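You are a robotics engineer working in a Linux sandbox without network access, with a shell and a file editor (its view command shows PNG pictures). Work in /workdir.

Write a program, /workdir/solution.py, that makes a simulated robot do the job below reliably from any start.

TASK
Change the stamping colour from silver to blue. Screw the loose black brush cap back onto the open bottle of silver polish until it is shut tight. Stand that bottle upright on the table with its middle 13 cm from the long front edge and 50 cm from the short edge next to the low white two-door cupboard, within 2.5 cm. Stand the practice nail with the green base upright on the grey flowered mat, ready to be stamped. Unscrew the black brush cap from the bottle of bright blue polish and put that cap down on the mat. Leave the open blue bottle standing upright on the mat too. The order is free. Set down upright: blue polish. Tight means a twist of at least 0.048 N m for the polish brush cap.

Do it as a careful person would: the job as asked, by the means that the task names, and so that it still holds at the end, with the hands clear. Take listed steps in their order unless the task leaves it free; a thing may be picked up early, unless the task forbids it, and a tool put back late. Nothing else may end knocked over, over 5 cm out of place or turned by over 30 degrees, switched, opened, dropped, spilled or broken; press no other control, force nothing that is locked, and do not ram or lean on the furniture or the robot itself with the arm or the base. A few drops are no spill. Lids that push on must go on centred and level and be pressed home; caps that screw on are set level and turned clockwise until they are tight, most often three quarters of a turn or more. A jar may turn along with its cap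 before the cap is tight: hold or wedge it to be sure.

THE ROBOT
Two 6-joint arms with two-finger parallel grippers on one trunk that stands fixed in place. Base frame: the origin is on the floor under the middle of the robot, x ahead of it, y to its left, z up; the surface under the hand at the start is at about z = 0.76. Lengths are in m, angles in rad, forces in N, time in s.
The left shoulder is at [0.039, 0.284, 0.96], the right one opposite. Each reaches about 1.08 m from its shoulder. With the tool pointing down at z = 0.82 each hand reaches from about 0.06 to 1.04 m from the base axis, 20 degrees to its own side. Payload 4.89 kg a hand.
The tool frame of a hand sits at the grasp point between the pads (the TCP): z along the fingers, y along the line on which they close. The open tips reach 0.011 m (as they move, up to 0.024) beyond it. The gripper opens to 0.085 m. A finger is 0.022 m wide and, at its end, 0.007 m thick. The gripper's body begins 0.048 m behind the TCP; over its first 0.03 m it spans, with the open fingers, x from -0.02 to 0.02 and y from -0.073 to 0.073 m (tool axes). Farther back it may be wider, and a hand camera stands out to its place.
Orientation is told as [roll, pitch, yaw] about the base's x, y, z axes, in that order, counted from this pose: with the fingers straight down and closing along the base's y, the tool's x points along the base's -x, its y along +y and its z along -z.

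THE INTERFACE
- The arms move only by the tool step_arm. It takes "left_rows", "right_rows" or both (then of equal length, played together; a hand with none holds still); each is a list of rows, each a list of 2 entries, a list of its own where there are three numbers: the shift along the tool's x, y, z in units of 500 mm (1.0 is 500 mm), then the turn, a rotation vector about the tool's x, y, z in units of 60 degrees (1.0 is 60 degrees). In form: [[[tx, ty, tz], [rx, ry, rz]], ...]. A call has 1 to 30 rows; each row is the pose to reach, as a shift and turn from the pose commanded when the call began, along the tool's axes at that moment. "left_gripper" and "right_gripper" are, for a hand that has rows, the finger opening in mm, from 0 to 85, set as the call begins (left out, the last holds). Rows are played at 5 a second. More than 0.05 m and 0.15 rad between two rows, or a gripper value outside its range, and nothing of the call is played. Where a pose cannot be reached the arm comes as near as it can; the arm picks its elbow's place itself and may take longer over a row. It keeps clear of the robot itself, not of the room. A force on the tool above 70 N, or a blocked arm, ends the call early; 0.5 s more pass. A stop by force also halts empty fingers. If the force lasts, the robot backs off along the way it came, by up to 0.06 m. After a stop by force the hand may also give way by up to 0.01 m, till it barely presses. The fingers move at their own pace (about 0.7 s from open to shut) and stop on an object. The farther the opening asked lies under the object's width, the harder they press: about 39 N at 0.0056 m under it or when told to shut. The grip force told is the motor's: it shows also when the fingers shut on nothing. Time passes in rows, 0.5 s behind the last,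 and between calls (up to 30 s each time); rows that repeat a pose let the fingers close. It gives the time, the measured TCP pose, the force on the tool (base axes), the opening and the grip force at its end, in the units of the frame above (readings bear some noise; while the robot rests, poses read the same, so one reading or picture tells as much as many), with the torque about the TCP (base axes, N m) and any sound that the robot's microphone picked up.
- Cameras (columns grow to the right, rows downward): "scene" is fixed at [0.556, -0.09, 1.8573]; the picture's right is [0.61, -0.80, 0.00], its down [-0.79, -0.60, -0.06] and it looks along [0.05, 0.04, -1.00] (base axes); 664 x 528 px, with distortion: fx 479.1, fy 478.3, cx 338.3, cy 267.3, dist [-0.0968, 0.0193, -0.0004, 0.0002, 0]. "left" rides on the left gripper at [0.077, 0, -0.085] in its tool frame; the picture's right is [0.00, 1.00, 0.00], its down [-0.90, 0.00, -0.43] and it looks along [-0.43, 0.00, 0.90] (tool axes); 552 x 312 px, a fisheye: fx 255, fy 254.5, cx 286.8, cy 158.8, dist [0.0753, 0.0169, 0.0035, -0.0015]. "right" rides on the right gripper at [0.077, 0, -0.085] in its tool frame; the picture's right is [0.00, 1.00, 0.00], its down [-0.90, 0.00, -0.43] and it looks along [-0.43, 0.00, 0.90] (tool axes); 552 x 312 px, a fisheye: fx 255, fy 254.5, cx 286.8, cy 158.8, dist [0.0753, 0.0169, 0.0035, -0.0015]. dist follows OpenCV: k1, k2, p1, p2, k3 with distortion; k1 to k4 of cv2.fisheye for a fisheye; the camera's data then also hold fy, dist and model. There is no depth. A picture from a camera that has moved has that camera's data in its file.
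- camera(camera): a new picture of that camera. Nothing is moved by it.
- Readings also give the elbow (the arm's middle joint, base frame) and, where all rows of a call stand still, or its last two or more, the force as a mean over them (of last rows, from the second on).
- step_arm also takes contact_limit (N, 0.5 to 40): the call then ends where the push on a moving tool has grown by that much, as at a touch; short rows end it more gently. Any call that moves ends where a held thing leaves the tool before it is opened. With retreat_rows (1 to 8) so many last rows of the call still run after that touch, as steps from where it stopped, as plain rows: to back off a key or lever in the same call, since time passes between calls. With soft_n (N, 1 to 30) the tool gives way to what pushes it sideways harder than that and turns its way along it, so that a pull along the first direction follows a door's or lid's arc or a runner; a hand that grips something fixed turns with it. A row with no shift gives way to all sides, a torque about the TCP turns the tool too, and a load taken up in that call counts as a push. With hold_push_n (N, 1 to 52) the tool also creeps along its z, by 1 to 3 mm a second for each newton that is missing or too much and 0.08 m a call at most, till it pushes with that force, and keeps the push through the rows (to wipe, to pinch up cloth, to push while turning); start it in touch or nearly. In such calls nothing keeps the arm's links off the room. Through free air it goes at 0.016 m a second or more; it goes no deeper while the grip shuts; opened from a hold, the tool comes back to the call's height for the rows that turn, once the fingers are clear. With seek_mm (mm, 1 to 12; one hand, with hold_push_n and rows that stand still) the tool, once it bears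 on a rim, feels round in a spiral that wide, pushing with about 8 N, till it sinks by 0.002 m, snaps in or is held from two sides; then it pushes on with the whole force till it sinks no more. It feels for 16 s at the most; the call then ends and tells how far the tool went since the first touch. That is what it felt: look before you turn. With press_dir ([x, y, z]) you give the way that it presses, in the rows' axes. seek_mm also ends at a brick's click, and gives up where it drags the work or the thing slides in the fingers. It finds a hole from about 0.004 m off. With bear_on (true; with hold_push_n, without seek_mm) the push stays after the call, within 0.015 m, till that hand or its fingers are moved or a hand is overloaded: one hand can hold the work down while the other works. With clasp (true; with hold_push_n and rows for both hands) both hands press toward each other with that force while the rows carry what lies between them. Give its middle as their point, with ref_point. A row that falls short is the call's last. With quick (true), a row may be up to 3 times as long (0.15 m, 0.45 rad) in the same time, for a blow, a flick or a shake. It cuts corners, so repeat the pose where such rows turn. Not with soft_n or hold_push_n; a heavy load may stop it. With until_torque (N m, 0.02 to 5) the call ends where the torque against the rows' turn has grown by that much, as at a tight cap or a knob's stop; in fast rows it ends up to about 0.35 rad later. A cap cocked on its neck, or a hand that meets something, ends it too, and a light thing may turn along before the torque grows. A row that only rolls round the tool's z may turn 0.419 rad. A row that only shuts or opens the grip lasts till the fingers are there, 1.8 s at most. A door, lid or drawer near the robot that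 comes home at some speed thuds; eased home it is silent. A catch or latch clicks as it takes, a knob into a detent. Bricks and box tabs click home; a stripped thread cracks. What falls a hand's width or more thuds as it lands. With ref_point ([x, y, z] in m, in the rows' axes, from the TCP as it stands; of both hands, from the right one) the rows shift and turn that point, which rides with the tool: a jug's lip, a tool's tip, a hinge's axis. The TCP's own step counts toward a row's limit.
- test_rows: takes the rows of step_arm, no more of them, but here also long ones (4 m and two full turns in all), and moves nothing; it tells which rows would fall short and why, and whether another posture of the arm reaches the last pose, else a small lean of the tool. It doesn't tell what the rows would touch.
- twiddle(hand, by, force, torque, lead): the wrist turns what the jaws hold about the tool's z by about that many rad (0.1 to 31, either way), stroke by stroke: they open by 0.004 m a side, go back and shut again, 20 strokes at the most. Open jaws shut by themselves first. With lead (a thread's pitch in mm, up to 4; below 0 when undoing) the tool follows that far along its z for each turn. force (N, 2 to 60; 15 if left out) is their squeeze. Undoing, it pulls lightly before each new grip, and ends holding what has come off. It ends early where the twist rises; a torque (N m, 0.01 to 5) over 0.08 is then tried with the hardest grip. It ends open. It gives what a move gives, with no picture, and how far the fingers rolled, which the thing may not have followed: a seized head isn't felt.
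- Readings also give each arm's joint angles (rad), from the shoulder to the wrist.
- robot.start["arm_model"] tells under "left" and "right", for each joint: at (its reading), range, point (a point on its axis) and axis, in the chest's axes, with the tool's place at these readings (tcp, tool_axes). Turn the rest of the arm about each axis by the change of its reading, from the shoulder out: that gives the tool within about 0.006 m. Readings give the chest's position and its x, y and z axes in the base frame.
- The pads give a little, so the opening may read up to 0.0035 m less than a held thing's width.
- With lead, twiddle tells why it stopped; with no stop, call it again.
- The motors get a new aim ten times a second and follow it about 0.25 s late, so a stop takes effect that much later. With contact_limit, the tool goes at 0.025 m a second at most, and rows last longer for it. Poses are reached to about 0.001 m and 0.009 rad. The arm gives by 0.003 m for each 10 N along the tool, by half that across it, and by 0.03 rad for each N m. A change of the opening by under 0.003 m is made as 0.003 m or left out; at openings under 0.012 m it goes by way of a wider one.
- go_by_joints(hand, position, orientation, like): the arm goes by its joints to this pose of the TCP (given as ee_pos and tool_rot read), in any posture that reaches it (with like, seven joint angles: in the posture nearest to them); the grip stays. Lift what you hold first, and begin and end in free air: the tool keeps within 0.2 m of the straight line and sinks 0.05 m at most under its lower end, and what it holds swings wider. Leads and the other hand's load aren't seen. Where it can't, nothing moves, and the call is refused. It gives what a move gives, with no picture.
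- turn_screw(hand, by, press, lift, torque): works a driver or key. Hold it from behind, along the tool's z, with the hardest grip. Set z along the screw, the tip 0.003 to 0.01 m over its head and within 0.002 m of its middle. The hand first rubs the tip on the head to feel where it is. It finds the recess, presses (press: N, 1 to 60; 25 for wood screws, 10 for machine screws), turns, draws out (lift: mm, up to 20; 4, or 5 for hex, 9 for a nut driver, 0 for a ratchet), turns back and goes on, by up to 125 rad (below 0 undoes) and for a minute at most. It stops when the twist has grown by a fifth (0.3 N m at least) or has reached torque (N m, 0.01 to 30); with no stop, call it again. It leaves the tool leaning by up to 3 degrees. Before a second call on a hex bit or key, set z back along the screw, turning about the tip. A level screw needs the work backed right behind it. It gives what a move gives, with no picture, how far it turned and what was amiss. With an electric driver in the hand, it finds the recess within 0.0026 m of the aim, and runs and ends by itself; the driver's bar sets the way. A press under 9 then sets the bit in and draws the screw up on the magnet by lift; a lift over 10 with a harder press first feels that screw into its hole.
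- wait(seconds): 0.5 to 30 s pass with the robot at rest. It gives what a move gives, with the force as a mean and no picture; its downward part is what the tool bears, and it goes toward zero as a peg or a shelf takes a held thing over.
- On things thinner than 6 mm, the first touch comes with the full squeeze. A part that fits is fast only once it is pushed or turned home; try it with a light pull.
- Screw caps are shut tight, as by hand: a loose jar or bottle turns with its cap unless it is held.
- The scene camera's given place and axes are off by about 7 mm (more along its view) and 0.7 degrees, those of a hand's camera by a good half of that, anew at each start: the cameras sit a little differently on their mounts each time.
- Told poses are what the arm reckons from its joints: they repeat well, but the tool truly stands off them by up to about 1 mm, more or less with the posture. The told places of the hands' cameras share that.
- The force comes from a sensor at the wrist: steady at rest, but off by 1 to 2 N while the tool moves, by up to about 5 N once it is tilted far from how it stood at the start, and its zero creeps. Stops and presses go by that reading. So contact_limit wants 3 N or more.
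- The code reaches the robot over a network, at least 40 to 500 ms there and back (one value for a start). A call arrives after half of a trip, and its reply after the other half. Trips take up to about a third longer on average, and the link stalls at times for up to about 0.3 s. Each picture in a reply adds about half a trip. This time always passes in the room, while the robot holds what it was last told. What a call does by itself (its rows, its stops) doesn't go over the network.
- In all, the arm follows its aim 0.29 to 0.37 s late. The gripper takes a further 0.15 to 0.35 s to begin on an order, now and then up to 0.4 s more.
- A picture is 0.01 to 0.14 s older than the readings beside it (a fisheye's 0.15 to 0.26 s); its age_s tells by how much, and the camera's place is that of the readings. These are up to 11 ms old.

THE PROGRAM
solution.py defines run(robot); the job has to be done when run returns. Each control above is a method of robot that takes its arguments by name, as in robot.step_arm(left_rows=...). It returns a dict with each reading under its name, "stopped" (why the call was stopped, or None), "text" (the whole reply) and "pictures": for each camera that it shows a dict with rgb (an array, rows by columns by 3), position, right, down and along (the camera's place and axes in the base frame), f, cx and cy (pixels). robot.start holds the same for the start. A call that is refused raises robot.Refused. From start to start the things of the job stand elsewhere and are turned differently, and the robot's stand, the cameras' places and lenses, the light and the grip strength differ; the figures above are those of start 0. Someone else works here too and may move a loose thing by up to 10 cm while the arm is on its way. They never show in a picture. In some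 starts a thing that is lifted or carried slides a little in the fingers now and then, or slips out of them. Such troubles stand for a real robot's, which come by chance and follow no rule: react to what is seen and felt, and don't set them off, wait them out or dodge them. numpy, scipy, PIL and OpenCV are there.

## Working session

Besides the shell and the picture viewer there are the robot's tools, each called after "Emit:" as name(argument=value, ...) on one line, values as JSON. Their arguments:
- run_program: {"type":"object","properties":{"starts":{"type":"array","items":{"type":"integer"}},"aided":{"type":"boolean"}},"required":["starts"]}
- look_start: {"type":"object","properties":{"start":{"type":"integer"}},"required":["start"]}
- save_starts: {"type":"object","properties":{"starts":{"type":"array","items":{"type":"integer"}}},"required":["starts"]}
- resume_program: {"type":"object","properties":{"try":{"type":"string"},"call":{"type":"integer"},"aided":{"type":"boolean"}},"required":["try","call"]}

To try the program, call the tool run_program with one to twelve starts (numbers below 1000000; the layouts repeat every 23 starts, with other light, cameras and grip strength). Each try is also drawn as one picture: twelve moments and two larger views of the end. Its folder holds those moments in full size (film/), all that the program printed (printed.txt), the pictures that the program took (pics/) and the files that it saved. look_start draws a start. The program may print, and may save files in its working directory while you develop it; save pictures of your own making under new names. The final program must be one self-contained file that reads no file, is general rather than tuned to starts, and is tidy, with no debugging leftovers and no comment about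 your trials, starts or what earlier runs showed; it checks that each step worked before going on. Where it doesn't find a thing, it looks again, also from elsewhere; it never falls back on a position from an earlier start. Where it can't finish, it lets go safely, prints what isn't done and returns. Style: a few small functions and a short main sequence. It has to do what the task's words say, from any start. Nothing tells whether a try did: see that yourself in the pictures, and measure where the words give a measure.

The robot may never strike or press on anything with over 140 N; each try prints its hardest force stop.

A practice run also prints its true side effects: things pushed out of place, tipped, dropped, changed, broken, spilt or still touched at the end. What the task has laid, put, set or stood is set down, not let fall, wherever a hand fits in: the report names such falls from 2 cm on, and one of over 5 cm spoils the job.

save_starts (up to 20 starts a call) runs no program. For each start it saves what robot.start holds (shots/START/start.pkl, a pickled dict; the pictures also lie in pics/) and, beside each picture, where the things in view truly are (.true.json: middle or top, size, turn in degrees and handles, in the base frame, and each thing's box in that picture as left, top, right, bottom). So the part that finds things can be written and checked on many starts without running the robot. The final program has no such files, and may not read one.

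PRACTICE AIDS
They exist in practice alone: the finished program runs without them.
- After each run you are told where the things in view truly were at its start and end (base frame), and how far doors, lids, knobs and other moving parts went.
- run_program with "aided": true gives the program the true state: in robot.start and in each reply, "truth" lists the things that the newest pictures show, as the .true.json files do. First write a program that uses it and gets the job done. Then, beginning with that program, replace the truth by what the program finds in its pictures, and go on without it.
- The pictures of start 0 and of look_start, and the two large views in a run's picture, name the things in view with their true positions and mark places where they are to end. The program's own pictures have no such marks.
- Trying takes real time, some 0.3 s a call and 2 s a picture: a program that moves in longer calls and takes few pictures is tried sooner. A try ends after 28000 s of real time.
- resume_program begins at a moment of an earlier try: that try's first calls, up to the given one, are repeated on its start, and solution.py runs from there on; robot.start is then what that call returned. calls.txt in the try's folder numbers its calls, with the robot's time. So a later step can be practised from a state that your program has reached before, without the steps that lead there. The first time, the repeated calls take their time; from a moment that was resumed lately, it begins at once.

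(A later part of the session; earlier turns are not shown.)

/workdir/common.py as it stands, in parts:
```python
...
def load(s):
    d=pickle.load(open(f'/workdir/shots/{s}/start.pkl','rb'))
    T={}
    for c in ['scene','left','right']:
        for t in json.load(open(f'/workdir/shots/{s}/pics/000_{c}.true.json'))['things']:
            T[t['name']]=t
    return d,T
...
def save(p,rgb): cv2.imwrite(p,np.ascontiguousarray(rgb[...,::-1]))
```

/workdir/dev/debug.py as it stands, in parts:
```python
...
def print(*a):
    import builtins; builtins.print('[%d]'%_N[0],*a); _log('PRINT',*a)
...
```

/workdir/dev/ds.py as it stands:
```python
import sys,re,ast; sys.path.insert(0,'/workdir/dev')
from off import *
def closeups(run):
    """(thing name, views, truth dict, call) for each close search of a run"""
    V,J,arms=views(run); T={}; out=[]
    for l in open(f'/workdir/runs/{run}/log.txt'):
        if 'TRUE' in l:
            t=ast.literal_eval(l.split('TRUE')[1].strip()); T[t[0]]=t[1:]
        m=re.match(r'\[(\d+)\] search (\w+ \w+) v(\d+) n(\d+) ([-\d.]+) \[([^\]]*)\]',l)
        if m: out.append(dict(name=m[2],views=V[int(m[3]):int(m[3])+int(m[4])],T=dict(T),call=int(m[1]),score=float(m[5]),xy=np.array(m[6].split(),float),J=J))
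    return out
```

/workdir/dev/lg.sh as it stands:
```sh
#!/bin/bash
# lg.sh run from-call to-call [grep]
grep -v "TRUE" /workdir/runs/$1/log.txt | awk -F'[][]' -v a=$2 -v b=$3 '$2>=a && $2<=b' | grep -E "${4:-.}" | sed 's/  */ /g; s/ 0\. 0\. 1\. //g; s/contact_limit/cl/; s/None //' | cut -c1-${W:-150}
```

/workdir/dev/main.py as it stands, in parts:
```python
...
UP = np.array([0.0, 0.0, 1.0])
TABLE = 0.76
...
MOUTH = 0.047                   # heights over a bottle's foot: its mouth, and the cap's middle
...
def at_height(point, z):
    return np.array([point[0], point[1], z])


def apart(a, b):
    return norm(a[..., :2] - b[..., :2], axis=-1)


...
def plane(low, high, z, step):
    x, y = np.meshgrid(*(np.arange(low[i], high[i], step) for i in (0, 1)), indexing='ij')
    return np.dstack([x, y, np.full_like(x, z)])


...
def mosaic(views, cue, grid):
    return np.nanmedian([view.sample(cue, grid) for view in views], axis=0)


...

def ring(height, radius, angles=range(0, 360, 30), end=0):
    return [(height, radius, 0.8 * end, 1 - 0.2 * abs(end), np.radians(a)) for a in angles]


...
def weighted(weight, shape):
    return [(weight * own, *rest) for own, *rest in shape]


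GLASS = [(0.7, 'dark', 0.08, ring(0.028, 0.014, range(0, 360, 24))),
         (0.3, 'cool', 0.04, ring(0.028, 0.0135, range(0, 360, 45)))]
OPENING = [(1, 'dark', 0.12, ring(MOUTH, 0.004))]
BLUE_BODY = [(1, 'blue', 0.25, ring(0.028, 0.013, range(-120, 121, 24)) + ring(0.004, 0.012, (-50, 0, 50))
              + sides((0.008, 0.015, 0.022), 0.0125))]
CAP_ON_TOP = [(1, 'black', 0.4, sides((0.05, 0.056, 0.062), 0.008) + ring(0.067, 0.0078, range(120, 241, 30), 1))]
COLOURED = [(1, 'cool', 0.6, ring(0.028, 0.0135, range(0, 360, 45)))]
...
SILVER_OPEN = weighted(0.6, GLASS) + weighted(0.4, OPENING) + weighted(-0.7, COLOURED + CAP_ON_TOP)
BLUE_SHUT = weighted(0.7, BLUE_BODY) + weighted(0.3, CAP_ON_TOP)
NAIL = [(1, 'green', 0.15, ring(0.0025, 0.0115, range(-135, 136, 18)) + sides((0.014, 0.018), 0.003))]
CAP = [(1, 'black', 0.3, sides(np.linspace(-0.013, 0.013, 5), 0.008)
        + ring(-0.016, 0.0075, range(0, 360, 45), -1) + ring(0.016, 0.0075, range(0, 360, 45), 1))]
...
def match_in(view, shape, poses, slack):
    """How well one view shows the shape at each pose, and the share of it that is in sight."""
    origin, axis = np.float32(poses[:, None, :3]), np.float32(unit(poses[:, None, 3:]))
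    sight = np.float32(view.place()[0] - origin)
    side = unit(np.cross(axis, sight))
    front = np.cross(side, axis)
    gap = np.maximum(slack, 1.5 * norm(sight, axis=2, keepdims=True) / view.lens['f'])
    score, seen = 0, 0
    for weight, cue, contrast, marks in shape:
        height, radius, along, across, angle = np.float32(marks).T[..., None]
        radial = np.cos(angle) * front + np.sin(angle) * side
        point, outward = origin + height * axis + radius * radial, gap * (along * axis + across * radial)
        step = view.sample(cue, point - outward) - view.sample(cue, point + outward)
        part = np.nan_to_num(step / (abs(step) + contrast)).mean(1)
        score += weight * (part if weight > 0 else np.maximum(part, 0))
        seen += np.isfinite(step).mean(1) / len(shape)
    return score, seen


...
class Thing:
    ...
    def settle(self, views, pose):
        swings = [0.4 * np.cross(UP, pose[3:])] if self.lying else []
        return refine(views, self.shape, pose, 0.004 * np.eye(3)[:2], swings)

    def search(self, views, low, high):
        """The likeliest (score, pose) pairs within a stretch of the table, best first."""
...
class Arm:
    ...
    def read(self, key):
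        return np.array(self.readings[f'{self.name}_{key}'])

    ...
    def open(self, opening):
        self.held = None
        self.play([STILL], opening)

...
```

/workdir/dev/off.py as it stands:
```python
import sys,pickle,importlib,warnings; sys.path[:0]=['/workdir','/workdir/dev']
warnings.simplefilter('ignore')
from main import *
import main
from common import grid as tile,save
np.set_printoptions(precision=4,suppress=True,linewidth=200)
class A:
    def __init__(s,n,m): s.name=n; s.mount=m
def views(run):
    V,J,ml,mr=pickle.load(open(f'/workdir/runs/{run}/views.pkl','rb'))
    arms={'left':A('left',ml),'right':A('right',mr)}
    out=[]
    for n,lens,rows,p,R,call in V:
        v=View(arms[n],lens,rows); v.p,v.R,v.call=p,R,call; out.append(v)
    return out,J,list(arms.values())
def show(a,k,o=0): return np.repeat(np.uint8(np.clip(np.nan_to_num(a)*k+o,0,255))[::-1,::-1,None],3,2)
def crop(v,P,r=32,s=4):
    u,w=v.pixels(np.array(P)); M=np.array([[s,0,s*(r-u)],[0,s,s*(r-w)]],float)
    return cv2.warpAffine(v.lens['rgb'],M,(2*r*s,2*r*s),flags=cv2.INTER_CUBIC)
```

```bash
cd /workdir && cat > /tmp/a.py <<'E'
import sys; sys.path.insert(0,'/workdir/dev')
from ds import *
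from multiprocessing import Pool
TINTED=[(1,'blue',0.3,ring(0.028,0.0125,range(0,360,30)))]
SH={'open':SILVER_OPEN,
 'open2':weighted(0.6, GLASS) + weighted(0.4, OPENING) + weighted(-1, TINTED)+weighted(-0.7,COLOURED+CAP_ON_TOP),
 'shut':weighted(0.4,GLASS)+weighted(0.6,CAP_ON_TOP)+weighted(-1.2,TINTED),
 'bshut':BLUE_SHUT,'bbody':BLUE_BODY,'nail':[(1,'green',0.1,ring(0.0025,0.011,range(-126,127,18)))]}
D=[]
for s in (0,1,3,4):
    seen=set()
    for d in closeups(f'017_start{s}'):
        if len(d['views'])==2 and d['name']!='loose cap':
            v=d['views'][0]; c=(v.p+0.14*v.R[:,2]); k=(tuple(c[:2].round(2)),d['name'])
            if k in seen or (d['name']=='blue bottle' and d['score']<0.2): continue
            seen.add(k); d['c']=c; d['s']=s; D.append(d)
def f(i):
    d=D[i]; o=f"{d['s']} {d['call']:3d} {d['name'][:6]:6s} {d['c'][:2].round(2)} "
    near=min(d['T'],key=lambda k:apart(np.array(d['T'][k][0]),d['c'])); tp=np.array(d['T'][near][0])
    o+=f'{near[:6] if apart(tp,d["c"])<0.03 else "-":6s}'
    for n,sh in SH.items():
        s,p=Thing('',sh,None).search(d['views'],d['c']-0.03,d['c']+0.03)[0]
        o+=f' {n} {s:.2f}'+(f'/{1000*apart(p,tp):.0f}' if s>0.3 else '  ')
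    return o
with Pool(8) as p: print('\n'.join(p.map(f,range(len(D)))))
E
OMP_NUM_THREADS=1 python /tmp/a.py
```

```text
0  42 silver [0.69 0.34] -      open 0.21   open2 0.20   shut 0.14   bshut 0.06   bbody 0.04   nail 0.06  
0  52 silver [0.76 0.23] -      open 0.25   open2 0.25   shut 0.19   bshut 0.07   bbody 0.07   nail 0.17  
0  57 silver [ 0.53 -0.2 ] silver open 0.40/2 open2 0.32/2 shut 0.15   bshut 0.08   bbody 0.08   nail 0.05  
0  97 silver [ 0.57 -0.02] silver open 0.38/1 open2 0.29   shut 0.13   bshut 0.09   bbody 0.10   nail 0.07  
0 194 silver [0.61 0.2 ] silver open 0.31/15 open2 0.31/15 shut 0.50/2 bshut 0.27   bbody 0.08   nail 0.07  
0 204 silver [0.74 0.15] -      open 0.25   open2 0.23   shut 0.21   bshut 0.10   bbody 0.04   nail 0.04  
0 238 silver [0.77 0.32] -      open 0.21   open2 0.20   shut 0.11   bshut 0.07   bbody 0.12   nail 0.25  
0 243 silver [ 0.65 -0.2 ] blue   open 0.34/13 open2 0.29   shut 0.33/3 bshut 0.52/2 bbody 0.45/2 nail 0.26  
0 265 silver [0.62 0.21] blue   open 0.28   open2 0.28   shut 0.16   bshut 0.10   bbody 0.14   nail 0.12  
0 279 silver [0.73 0.1 ] -      open 0.31/177 open2 0.30   shut 0.15   bshut 0.06   bbody 0.03   nail 0.05  
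0 318 silver [ 0.78 -0.  ] -      open 0.30   open2 0.28   shut 0.18   bshut 0.07   bbody 0.04   nail 0.07  
0 341 silver [0.76 0.14] -      open 0.26   open2 0.25   shut 0.19   bshut 0.08   bbody 0.04   nail 0.12  
0 351 silver [0.88 0.21] -      open 0.24   open2 0.21   shut 0.16   bshut 0.07   bbody 0.06   nail 0.60/1
0 355 silver [0.75 0.05] -      open 0.25   open2 0.26   shut 0.20   bshut 0.07   bbody 0.03   nail 0.06  
0 843 green  [0.92 0.21] green  open 0.25   open2 0.23   shut 0.13   bshut 0.06   bbody 0.07   nail 0.60/1
0 859 green  [0.89 0.08] green  open 0.29   open2 0.25   shut 0.15   bshut 0.07   bbody 0.07   nail 0.63/1
1  45 silver [ 0.72 -0.  ] silver open 0.50/1 open2 0.45/1 shut 0.19   bshut 0.06   bbody 0.06   nail 0.05  
1  61 silver [ 0.62 -0.02] silver open 0.44/1 open2 0.38/1 shut 0.13   bshut 0.07   bbody 0.07   nail 0.05  
1 170 silver [0.66 0.15] silver open 0.26   open2 0.25   shut 0.55/1 bshut 0.27   bbody 0.09   nail 0.07  
1 175 blue b [ 0.7  -0.25] blue   open 0.35/14 open2 0.33/14 shut 0.34/2 bshut 0.53/1 bbody 0.46/1 nail 0.26  
1 192 blue b [0.62 0.02] blue   open 0.33/13 open2 0.29   shut 0.38/1 bshut 0.50/1 bbody 0.41/1 nail 0.24  
1 271 blue b [0.61 0.02] blue   open 0.32/2 open2 0.28   shut 0.12   bshut 0.36/1 bbody 0.47/1 nail 0.19  
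1 288 blue b [ 0.86 -0.26] blue   open 0.26   open2 0.24   shut 0.18   bshut 0.33/1 bbody 0.48/1 nail 0.26  
1 293 green  [0.98 0.16] green  open 0.20   open2 0.17   shut 0.12   bshut 0.05   bbody 0.07   nail 0.62/0
1 309 green  [0.88 0.05] green  open 0.27   open2 0.27   shut 0.24   bshut 0.15   bbody 0.22   nail 0.59/0
3  43 silver [0.57 0.23] silver open 0.42/0 open2 0.35/0 shut 0.15   bshut 0.07   bbody 0.07   nail 0.05  
3  60 silver [ 0.57 -0.02] silver open 0.46/0 open2 0.39/1 shut 0.12   bshut 0.08   bbody 0.08   nail 0.04  
3 145 silver [ 0.57 -0.01] silver open 0.26   open2 0.26   shut 0.52/0 bshut 0.29   bbody 0.11   nail 0.09  
3 162 silver [0.61 0.25] silver open 0.31/15 open2 0.29   shut 0.49/1 bshut 0.27   bbody 0.09   nail 0.08  
3 172 silver [0.74 0.2 ] -      open 0.24   open2 0.23   shut 0.20   bshut 0.08   bbody 0.04   nail 0.06  
3 176 silver [0.74 0.12] -      open 0.31/187 open2 0.29   shut 0.16   bshut 0.06   bbody 0.04   nail 0.07  
3 207 silver [ 0.65 -0.15] blue   open 0.33/13 open2 0.28   shut 0.36/2 bshut 0.51/1 bbody 0.44/1 nail 0.25  
3 242 silver [0.62 0.25] silver open 0.31/15 open2 0.29   shut 0.50/1 bshut 0.26   bbody 0.36/44 nail 0.15  
3 298 blue b [0.62 0.25] blue   open 0.25   open2 0.25   shut 0.51/38 bshut 0.27   bbody 0.35/8 nail 0.21  
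3 302 blue b [0.59 0.27] silver open 0.30   open2 0.27   shut 0.42/1 bshut 0.22   bbody 0.35/30 nail 0.15  
3 634 blue b [0.61 0.25] blue   open 0.28   open2 0.28   shut 0.50/38 bshut 0.26   bbody 0.34/9 nail 0.22  
3 742 green  [0.91 0.25] green  open 0.19   open2 0.19   shut 0.15   bshut 0.06   bbody 0.07   nail 0.59/1
3 763 green  [1.01 0.25] green  open 0.23   open2 0.23   shut 0.17   bshut 0.06   bbody 0.08   nail 0.62/1
3 779 green  [0.91 0.13] green  open 0.29   open2 0.29   shut 0.15   bshut 0.07   bbody 0.06   nail 0.58/1
3 789 green  [0.91 0.12] green  open 0.29   open2 0.27   shut 0.15   bshut 0.07   bbody 0.07   nail 0.59/1
3 823 green  [0.87 0.34] -      open 0.27   open2 0.16   shut 0.20   bshut 0.23   bbody 0.31/200 nail 0.24  
3 827 green  [0.89 0.31] -      open 0.28   open2 0.14   shut 0.22   bshut 0.29   bbody 0.37/199 nail 0.29  
4  42 silver [0.46 0.05] silver open 0.44/1 open2 0.40/1 shut 0.25   bshut 0.07   bbody 0.08   nail 0.14  
4  59 silver [ 0.56 -0.02] silver open 0.50/0 open2 0.43/0 shut 0.17   bshut 0.08   bbody 0.08   nail 0.05  
4 154 silver [0.56 0.15] silver open 0.31/16 open2 0.30   shut 0.54/1 bshut 0.27   bbody 0.09   nail 0.10  
4 159 blue b [ 0.6  -0.25] blue   open 0.34/13 open2 0.30/13 shut 0.33/3 bshut 0.55/1 bbody 0.49/1 nail 0.28  
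4 176 blue b [0.56 0.02] blue   open 0.35/15 open2 0.30   shut 0.36/2 bshut 0.52/1 bbody 0.44/1 nail 0.22  
4 271 blue b [ 0.76 -0.26] blue   open 0.23   open2 0.21   shut 0.19   bshut 0.35/1 bbody 0.52/1 nail 0.22  
4 276 green  [0.87 0.15] green  open 0.18   open2 0.17   shut 0.15   bshut 0.07   bbody 0.08   nail 0.57/0
4 292 green  [0.85 0.02] green  open 0.29   open2 0.29   shut 0.15   bshut 0.09   bbody 0.07   nail 0.59/1
4 336 green  [0.81 0.23] -      open 0.29   open2 0.20   shut 0.23   bshut 0.24   bbody 0.32/197 nail 0.23  
4 340 green  [0.84 0.2 ] -      open 0.24   open2 0.11   shut 0.23   bshut 0.28   bbody 0.35/206 nail 0.29  
4 388 green  [0.81 0.24] -      open 0.28   open2 0.18   shut 0.22   bshut 0.24   bbody 0.32/197 nail 0.24  
4 392 green  [0.84 0.21] -      open 0.30   open2 0.15   shut 0.22   bshut 0.28   bbody 0.35/205 nail 0.29  
4 544 green  [0.77 0.29] -      open 0.15   open2 0.13   shut 0.14   bshut 0.07   bbody 0.11   nail 0.28  
```

```bash
cd /workdir && cat > /tmp/b.py <<'E'
import sys; sys.path.insert(0,'/workdir/dev')
from ds import *
D=[]
for s in (0,1,3,4):
    seen=set()
    for d in closeups(f'017_start{s}'):
        if len(d['views'])==2 and d['name']!='loose cap':
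            v=d['views'][0]; c=(v.p+0.14*v.R[:,2]); k=(tuple(c[:2].round(2)),d['name'])
            if k in seen or (d['name']=='blue bottle' and d['score']<0.2): continue
            seen.add(k); d['c']=c; d['s']=s; d.pop('J'); D.append(d)
pickle.dump(D,open('/tmp/D.pkl','wb'))
ims=[]
for s,c in ((0,57),(0,97),(1,45),(1,61),(3,43),(3,60),(4,42),(4,59),(1,271),(1,288),(4,271),(0,279)):
    d=[d for d in D if (d['s'],d['call'])==(s,c)][0]
    for v in d['views']: ims.append(crop(v,at_height(d['xy'],0.785),33,3))
save('/workdir/view/a.png',tile(ims,8))
E
python /tmp/b.py
```

```text
(no output)
```

View /workdir/view/a.png

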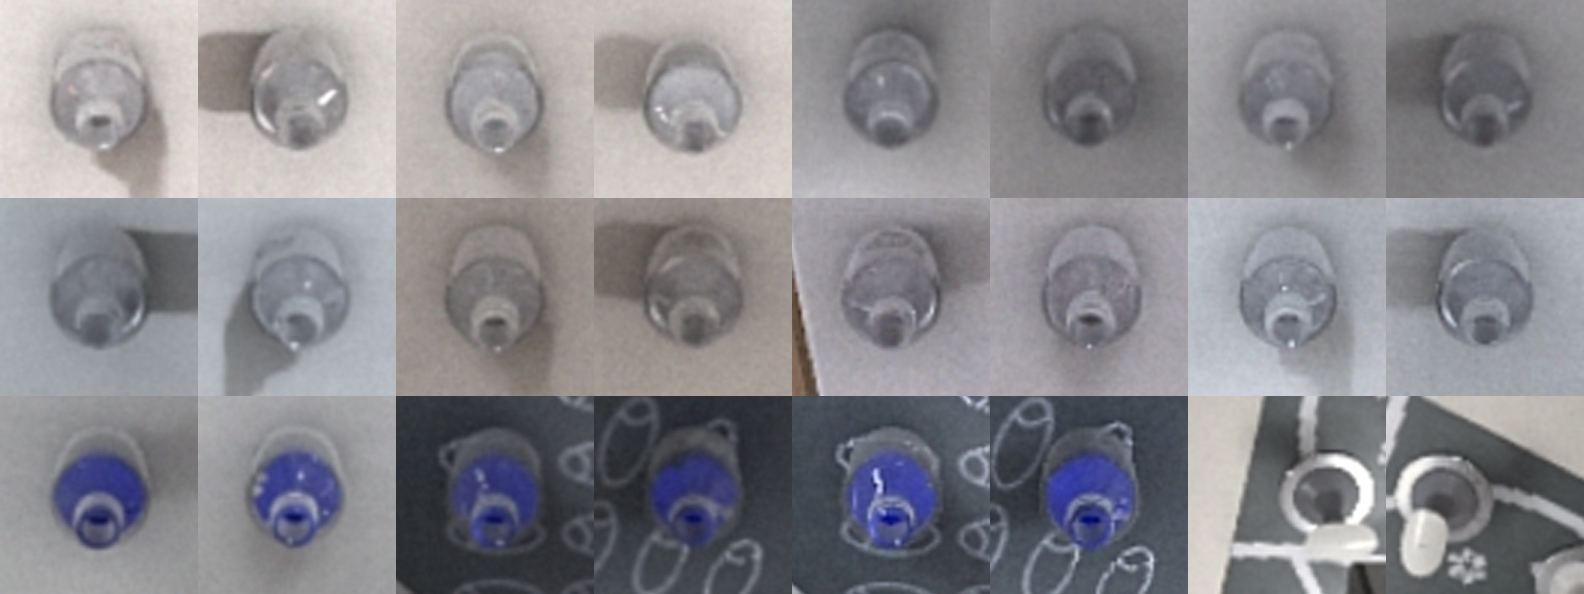

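```bash
cd /workdir && nproc && cat > /tmp/c.py <<'E'
import sys; sys.path.insert(0,'/workdir/dev')
from ds import *
D=pickle.load(open('/tmp/D.pkl','rb'))
pos={(0,57),(0,97),(1,45),(1,61),(3,43),(3,60),(4,42),(4,59)}
def wide(marks,k): return [(h,r,a*k,c*k,an) for h,r,a,c,an in marks]
def ev(sh):
    o=[]
    for d in D:
        if (d['s'],d['call']) in pos:
            tp=np.array(d['T']['silver'][0]); s,p=Thing('',sh,None).settle(d['views'],np.r_[tp[:2],TABLE,UP]); o.append((s,1000*apart(p,tp)))
    o=np.array(o); return '%s err %.1f %.1f'%(o[:,0].round(2),o[:,1].mean(),o[:,1].max())
for h in (0.026,0.029):
  for r in (0.012,0.013,0.014):
    for k in (1,2): print('cool',h,r,k,ev([(1,'cool',0.02,wide(ring(h,r,range(0,360,24)),k))]))
for h in (0.028,0.031):
  for r in (0.0135,0.0145): print('dark',h,r,ev([(1,'dark',0.04,ring(h,r,range(0,360,24)))]))
for h in (0.045,0.047):
  for r in (0.0035,0.004,0.0045): print('open',h,r,ev([(1,'dark',0.05,ring(h,r))]))
E
OMP_NUM_THREADS=1 python /tmp/c.py
```

```text
2
cool 0.026 0.012 1 [0.51 0.57 0.39 0.44 0.4  0.46 0.34 0.48] err 1.6 2.3
cool 0.026 0.012 2 [0.58 0.71 0.51 0.59 0.54 0.63 0.44 0.64] err 1.6 3.1
cool 0.026 0.013 1 [0.54 0.6  0.49 0.51 0.47 0.51 0.38 0.56] err 1.1 2.4
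cool 0.026 0.013 2 [0.62 0.72 0.57 0.62 0.58 0.65 0.5  0.66] err 1.1 2.1
cool 0.026 0.014 1 [0.49 0.59 0.5  0.5  0.51 0.51 0.4  0.54] err 0.9 2.2
cool 0.026 0.014 2 [0.63 0.71 0.59 0.62 0.6  0.66 0.51 0.64] err 1.1 1.9
cool 0.029 0.012 1 [0.52 0.57 0.42 0.48 0.44 0.5  0.37 0.54] err 1.4 1.8
cool 0.029 0.012 2 [0.59 0.71 0.55 0.61 0.57 0.64 0.44 0.67] err 1.3 3.8
cool 0.029 0.013 1 [0.56 0.62 0.5  0.55 0.53 0.54 0.41 0.59] err 0.8 1.6
cool 0.029 0.013 2 [0.63 0.72 0.59 0.63 0.61 0.67 0.52 0.67] err 1.0 1.5
cool 0.029 0.014 1 [0.48 0.59 0.52 0.52 0.53 0.53 0.4  0.55] err 0.8 1.5
cool 0.029 0.014 2 [0.62 0.72 0.59 0.63 0.61 0.67 0.5  0.66] err 0.9 1.7
dark 0.028 0.0135 [0.58 0.48 0.71 0.59 0.55 0.61 0.77 0.67] err 1.2 2.5
dark 0.028 0.0145 [0.64 0.62 0.71 0.59 0.66 0.59 0.67 0.68] err 1.3 2.8
dark 0.031 0.0135 [0.6  0.46 0.65 0.61 0.5  0.61 0.76 0.67] err 1.0 2.0
dark 0.031 0.0145 [0.57 0.62 0.67 0.55 0.66 0.58 0.69 0.64] err 0.9 1.8
open 0.045 0.0035 [0.77 0.63 0.76 0.8  0.77 0.8  0.72 0.81] err 0.9 2.1
open 0.045 0.004 [0.72 0.59 0.76 0.8  0.77 0.8  0.73 0.81] err 0.9 1.7
open 0.045 0.0045 [0.62 0.46 0.76 0.75 0.72 0.72 0.71 0.72] err 1.0 2.2
open 0.047 0.0035 [0.77 0.72 0.8  0.82 0.81 0.82 0.76 0.83] err 0.9 1.6
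open 0.047 0.004 [0.74 0.7  0.8  0.81 0.8  0.81 0.75 0.82] err 0.8 1.5
open 0.047 0.0045 [0.65 0.6  0.8  0.77 0.74 0.75 0.73 0.74] err 1.0 1.8
```

```bash
cd /workdir && python - <<'E'
import re
s=open('dev/main.py').read()
a=s.index("def ring("); b=s.index("CAP = [(1, 'black'")
s=s[:a]+'''def ring(height, radius, angles=range(0, 360, 30), end=0, breadth=1):
    return [(height, radius, 0.8 * end, breadth - 0.2 * abs(end), np.radians(a)) for a in angles]


def sides(heights, radius):
    return [mark for height in heights for mark in ring(height, radius, (-90, 90))]


def blend(*pairs):
    """A shape made of (weight, shape) pairs; one with a weight below zero speaks against it."""
    return [(weight * own, *rest) for weight, shape in pairs for own, *rest in shape]


GLASS = [(0.5, 'dark', 0.04, ring(0.029, 0.0143, range(0, 360, 24))),
         (0.5, 'cool', 0.02, ring(0.029, 0.0135, range(0, 360, 24), breadth=2))]
POLISH = [(1, 'blue', 0.25, ring(0.028, 0.0125, breadth=2))]
OPENING = [(1, 'dark', 0.05, ring(MOUTH, 0.0038))]
CAP_ON_TOP = [(1, 'black', 0.3, sides((0.05, 0.056, 0.062), 0.008) + ring(0.067, 0.0078, range(120, 241, 30), 1))]
SILVER_OPEN = blend((0.55, GLASS), (0.35, OPENING), (-1, POLISH), (-0.5, CAP_ON_TOP))
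SILVER_SHUT = blend((0.4, GLASS), (0.55, CAP_ON_TOP), (-1.5, POLISH))
BLUE_OPEN = blend((0.8, POLISH), (0.15, OPENING))
BLUE_SHUT = blend((0.75, POLISH), (0.25, CAP_ON_TOP))
NAIL = [(1, 'green', 0.1, ring(0.0025, 0.011, range(-126, 127, 18)))]
'''+s[b:]
open('dev/main.py','w').write(s)
E
cat > /tmp/a.py <<'E'
import sys; sys.path.insert(0,'/workdir/dev')
from ds import *
from multiprocessing import Pool
SH={'so':SILVER_OPEN,'ss':SILVER_SHUT,'bo':BLUE_OPEN,'bs':BLUE_SHUT}
D=pickle.load(open('/tmp/D.pkl','rb'))
def f(i):
    d=D[i]; o=f"{d['s']} {d['call']:3d} "
    near=min(d['T'],key=lambda k:apart(np.array(d['T'][k][0]),d['c'])); tp=np.array(d['T'][near][0])
    o+=f'{near[:3] if apart(tp,d["c"])<0.03 else "-":3s}'
    for n,sh in SH.items():
        s,p=Thing('',sh,None).search(d['views'],d['c']-0.03,d['c']+0.03)[0]
        o+=f' {100*s:.0f}'+(f'/{1000*apart(p,tp):.0f}' if s>0.3 else '')
    return o
with Pool(2) as p: print(' | '.join(sorted(p.map(f,range(len(D))),key=lambda s:s[6:9])))
E
OMP_NUM_THREADS=1 python /tmp/a.py
```

```text
0  42 -   23 13 10 8 | 0  52 -   23 21 15 11 | 0 204 -   26 25 15 11 | 0 238 -   24 11 13 8 | 0 279 -   35/177 16 13 6 | 0 318 -   33/240 20 10 8 | 0 341 -   30/174 20 13 10 | 0 351 -   27 17 8 10 | 0 355 -   32/232 19 11 8 | 3 172 -   26 21 14 9 | 3 176 -   34/187 15 13 7 | 3 823 -   22 23 42/191 36/191 | 3 827 -   16 21 46/200 43/199 | 4 336 -   23 23 40/199 36/198 | 4 340 -   18 23 47/206 44/206 | 4 388 -   24 24 41/199 39/205 | 4 392 -   15 24 47/206 44/206 | 4 544 -   16 15 11 9 | 0 243 blu 33/11 25 36/3 47/2 | 0 265 blu 31/8 13 18 15 | 1 175 blu 32/14 20 34/2 47/1 | 1 192 blu 31/13 27 32/2 46/1 | 1 271 blu 32/11 12 55/2 50/0 | 1 288 blu 27 19 59/2 44/1 | 3 207 blu 31/14 25 33/2 46/1 | 3 298 blu 23 47/38 38/7 37/9 | 3 634 blu 22 51/38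 37/6 36/8 | 4 159 blu 30/13 28 35/1 48/1 | 4 176 blu 29 29 34/2 47/1 | 4 271 blu 26 21 62/2 47/2 | 0 843 gre 27 14 7 8 | 0 859 gre 30/17 15 13 10 | 1 293 gre 29 14 10 7 | 1 309 gre 32/29 23 35/35 32/42 | 3 742 gre 27 15 11 6 | 3 763 gre 34/19 17 9 6 | 3 779 gre 34/16 17 17 9 | 3 789 gre 35/17 19 15 10 | 4 276 gre 24 14 10 8 | 4 292 gre 36/16 17 16 11 | 0  57 sil 42/1 15 20 12 | 0  97 sil 40/0 12 23 14 | 0 194 sil 28 48/1 15 25 | 1  45 sil 50/1 16 20 10 | 1  61 sil 47/2 13 21 10 | 1 170 sil 27 54/1 13 25 | 3  43 sil 45/0 14 21 11 | 3  60 sil 49/1 14 22 12 | 3 145 sil 25 50/1 17 27 | 3 162 sil 29 49/1 13 25 | 3 242 sil 29 49/1 36/45 33/43 | 3 302 sil 25 46/1 39/29 32/30 | 4  42 sil 43/0 22 17 12 | 4  59 sil 49/0 14 22 12 | 4 154 sil 32/17 52/1 13 25
```

```bash
cd /workdir && python - <<'E'
s=open('dev/main.py').read()
s=s.replace("""        part = np.nan_to_num(step / (abs(step) + contrast)).mean(1)
""","""        part = np.nan_to_num(np.minimum(step, 2.5 * step) / (abs(step) + contrast)).mean(1)
""")
a=s.index("POLISH = "); b=s.index("NAIL = ")
s=s[:a]+'''POLISH = [(1, 'blue', 0.08, ring(0.028, 0.0128, range(-130, 131, 20)) + ring(0.028, 0.009, (-60, 0, 60), breadth=5))]
VIVID = [(1, 'blue', 0.3, ring(0.028, 0.0125, breadth=3))]
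OPENING = [(1, 'dark', 0.05, ring(MOUTH, 0.0038))]
CAP_ON_TOP = [(1, 'black', 0.3, sides((0.05, 0.056, 0.062), 0.008) + ring(0.067, 0.0078, range(120, 241, 30), 1))]
SILVER_OPEN = blend((0.65, GLASS), (0.35, OPENING), (-1, VIVID), (-0.5, CAP_ON_TOP))
SILVER_SHUT = blend((0.4, GLASS), (0.6, CAP_ON_TOP), (-1.5, VIVID))
BLUE_OPEN = blend((0.55, POLISH), (0.2, OPENING))
BLUE_SHUT = blend((0.5, POLISH), (0.25, CAP_ON_TOP))
'''+s[b:]
open('dev/main.py','w').write(s)
E
OMP_NUM_THREADS=1 python /tmp/a.py
```

```text
0  42 -   14 11 11 7 | 0  52 -   12 18 9 5 | 0 204 -   16 20 18 12 | 0 238 -   14 5 14 9 | 0 279 -   28 10 18 6 | 0 318 -   28 17 12 8 | 0 341 -   28 17 16 10 | 0 351 -   25 12 8 8 | 0 355 -   23 16 16 8 | 3 172 -   21 18 15 10 | 3 176 -   24 12 19 8 | 3 823 -   17 23 32/190 30/202 | 3 827 -   15 25 39/200 36/200 | 4 336 -   14 23 34/197 32/197 | 4 340 -   6 22 39/206 36/206 | 4 388 -   14 25 36/198 30/208 | 4 392 -   10 25 39/206 36/206 | 4 544 -   9 7 6 5 | 0 243 blu 31/11 25 32/3 46/2 | 0 265 blu 18 2 14 14 | 1 175 blu 31/14 33/0 28 44/1 | 1 192 blu 24 32/0 25 45/1 | 1 271 blu 13 12 49/2 43/1 | 1 288 blu 22 15 57/2 35/1 | 3 207 blu 21 29 29 46/1 | 3 298 blu 10 57/39 31/8 31/10 | 3 634 blu 14 57/38 29 30/10 | 4 159 blu 27 25 28 48/0 | 4 176 blu 17 30 31/2 47/1 | 4 271 blu 21 17 58/2 37/1 | 0 843 gre 23 9 7 7 | 0 859 gre 20 7 15 9 | 1 293 gre 26 5 11 6 | 1 309 gre 21 12 33/35 26 | 3 742 gre 17 9 13 6 | 3 763 gre 30/19 10 9 6 | 3 779 gre 19 8 19 9 | 3 789 gre 19 9 14 8 | 4 276 gre 10 12 12 5 | 4 292 gre 30/22 11 17 9 | 0  57 sil 46/1 11 27 14 | 0  97 sil 44/1 9 30/0 17 | 0 194 sil 16 53/1 13 26 | 1  45 sil 57/1 17 27 11 | 1  61 sil 51/1 12 28 12 | 1 170 sil 17 63/0 11 24 | 3  43 sil 51/0 14 28 13 | 3  60 sil 53/1 10 30 14 | 3 145 sil 15 53/1 19 29 | 3 162 sil 23 53/1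 11 26 | 3 242 sil 23 53/1 33/45 30/43 | 3 302 sil 11 37/1 32/28 24 | 4  42 sil 46/0 22 23 12 | 4  59 sil 55/0 13 29 14 | 4 154 sil 28 60/1 10 24
```

```bash
cd /workdir && W=200 dev/lg.sh 017_start0 57 97 'play|PRINT' | cut -c1-170; grep -E "search loose|cap_on_neck|BRUSH|CAP ->|brush_score" runs/017_start1/log.txt | cut -c1-130
```

```text
[61] play right (cl) [ 0.5326 -0.2011 0.7918] yaw 25 F [-0.4 -0.4 -0.1] Tz 0.020 w 52.4/0 
[62] play right 23.500 {} [ 0.5325 -0.2011 0.7917] yaw 25 F [-0.4 -0.2 0.3] Tz 0.010 w 26.7/19 
[63] play right {} [ 0.5323 -0.2016 0.8633] yaw 25 F [-0.2 -0.4 -0.4] Tz 0.010 w 23.9/0 stopped in row 6 (right hand): the held thing left the tool; the commanded pose is
[63] PRINT shut_silver: the silver bottle has slipped from the fingers
[64] play right 40 {} [ 0.5323 -0.2017 0.8633] yaw 25 F [ 0. -0.5 -0.5] Tz 0.000 w 40.0/0 
[73] play right (cl) [ 0.5299 -0.204 0.7919] yaw 24 F [-0.9 -0.8 -0.2] Tz 0.020 w 51.9/0 
[74] play right 23.500 {} [ 0.5299 -0.2041 0.7919] yaw 24 F [-1. -0.9 -0.2] Tz 0.020 w 26.5/19 
[75] play right {} [ 0.5298 -0.2043 0.8546] yaw 24 F [-0.6 -0.6 -0.7] Tz 0.000 w 21.6/0 stopped in row 5 (right hand): the held thing left the tool; the commanded pose is
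[75] PRINT shut_silver: the silver bottle has slipped from the fingers
[76] play right 40 {} [ 0.5297 -0.2042 0.8549] yaw 24 F [-0.6 -0.4 -0.1] Tz 0.000 w 40.5/0 
[85] play right (cl) [ 0.5278 -0.2076 0.7922] yaw 24 F [-0.6 -0.5 -0.5] Tz 0.020 w 52.4/0 
[86] play right 23.500 {} [ 0.5278 -0.2076 0.7923] yaw 24 F [-1.1 -0.7 -0.1] Tz 0.020 w 26.5/19 
[90] play right (cl) [ 0.5721 -0.0202 0.7944] yaw -20 F [-1. -0.3 0.5] Tz 0.030 w 26.0/19 TOUCH
[91] play right 52 {} [ 0.5721 -0.0202 0.7944] yaw -20 F [-0.8 -0.2 -0.4] Tz 0.040 w 52.8/0 
[40] search loose cap v0 n17 0.457 [ 0.9271 -0.1206] az 26 2nd 0.419 [0.9  0.32]
[67] search loose cap v22 n3 0.474 [ 0.9282 -0.1207] az 26 2nd 0.190 [ 0.93 -0.1 ]
[67] brush_score -> 0.088
[67] brush_score -> -0.063
[71]     refine (v25) CAP -> (0.505 [ 0.9267 -0.1209  0.7695  0.9015  0.4328  0.    ])
[83]     refine (v27) BRUSH -> (0.643 [ 0.6183 -0.0181  0.8586  0.0367 -0.0186 -0.9992])
[86]     refine (v29) BRUSH -> (0.673 [ 0.6186 -0.0196  0.8642  0.0076  0.0012 -1.    ])
[94] cap_on_neck -> [ 0.6194 -0.0198  0.8157 -0.0044 -0.016  -0.9999]
[134] cap_on_neck -> [ 0.6194 -0.0194  0.8109  0.0283  0.0223 -0.9994]
[242] cap_on_neck -> [ 0.6149  0.0208  0.8201  0.0004  0.     -1.    ]
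[266] search loose cap v53 n3 0.532 [ 0.8575 -0.136 ] az 160 2nd 0.263 [ 0.88 -0.14]
[266] brush_score -> -0.095
[266] brush_score -> 0.034
```

View /workdir/runs/017_start1/film.png

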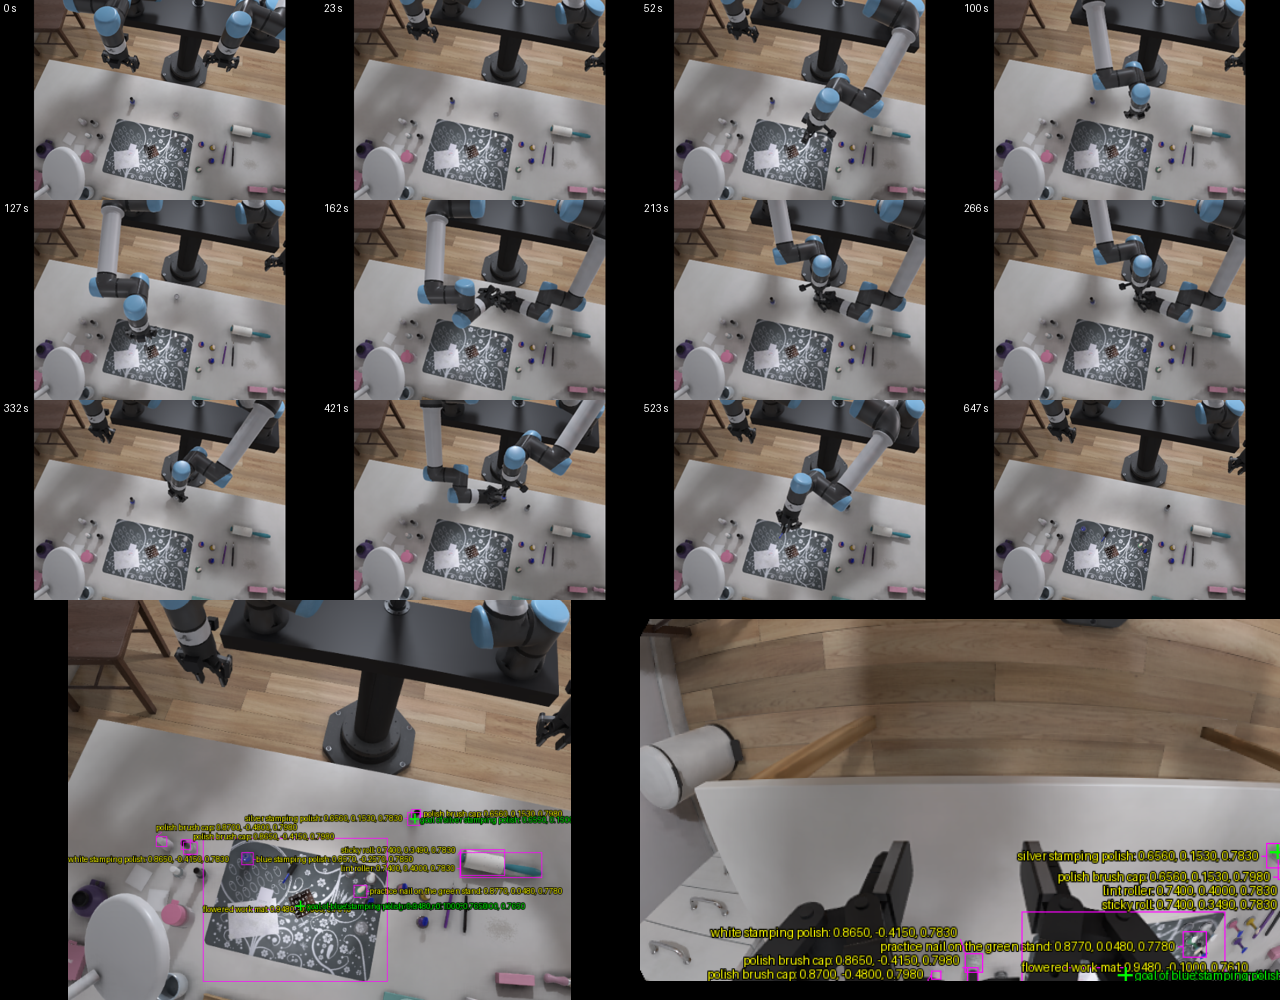

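```bash
cd /workdir && cat > /tmp/b.py <<'E'
import sys; sys.path.insert(0,'/workdir/dev')
from off import *
ims=[]
for s in (0,1,3,4):
    V,J,arms=views(f'017_start{s}'); g=plane(*J['area'],TABLE,0.002)
    im=show(mosaic(V[:17],'dark',g),-130,200).copy(); f=J['free'][::-1,::-1]
    im[f<0.001]=(255,0,0); im[(f>0.049)&(f<0.052)]=(0,160,0)
    o=np.zeros((300,440,3),np.uint8); o[:im.shape[0],:im.shape[1]]=im[:300,:440]; ims.append(cv2.resize(o,None,fx=1.5,fy=1.5))
save('/workdir/view/a.png',tile(ims,2))
E
python /tmp/b.py
```

```text
(no output)
```

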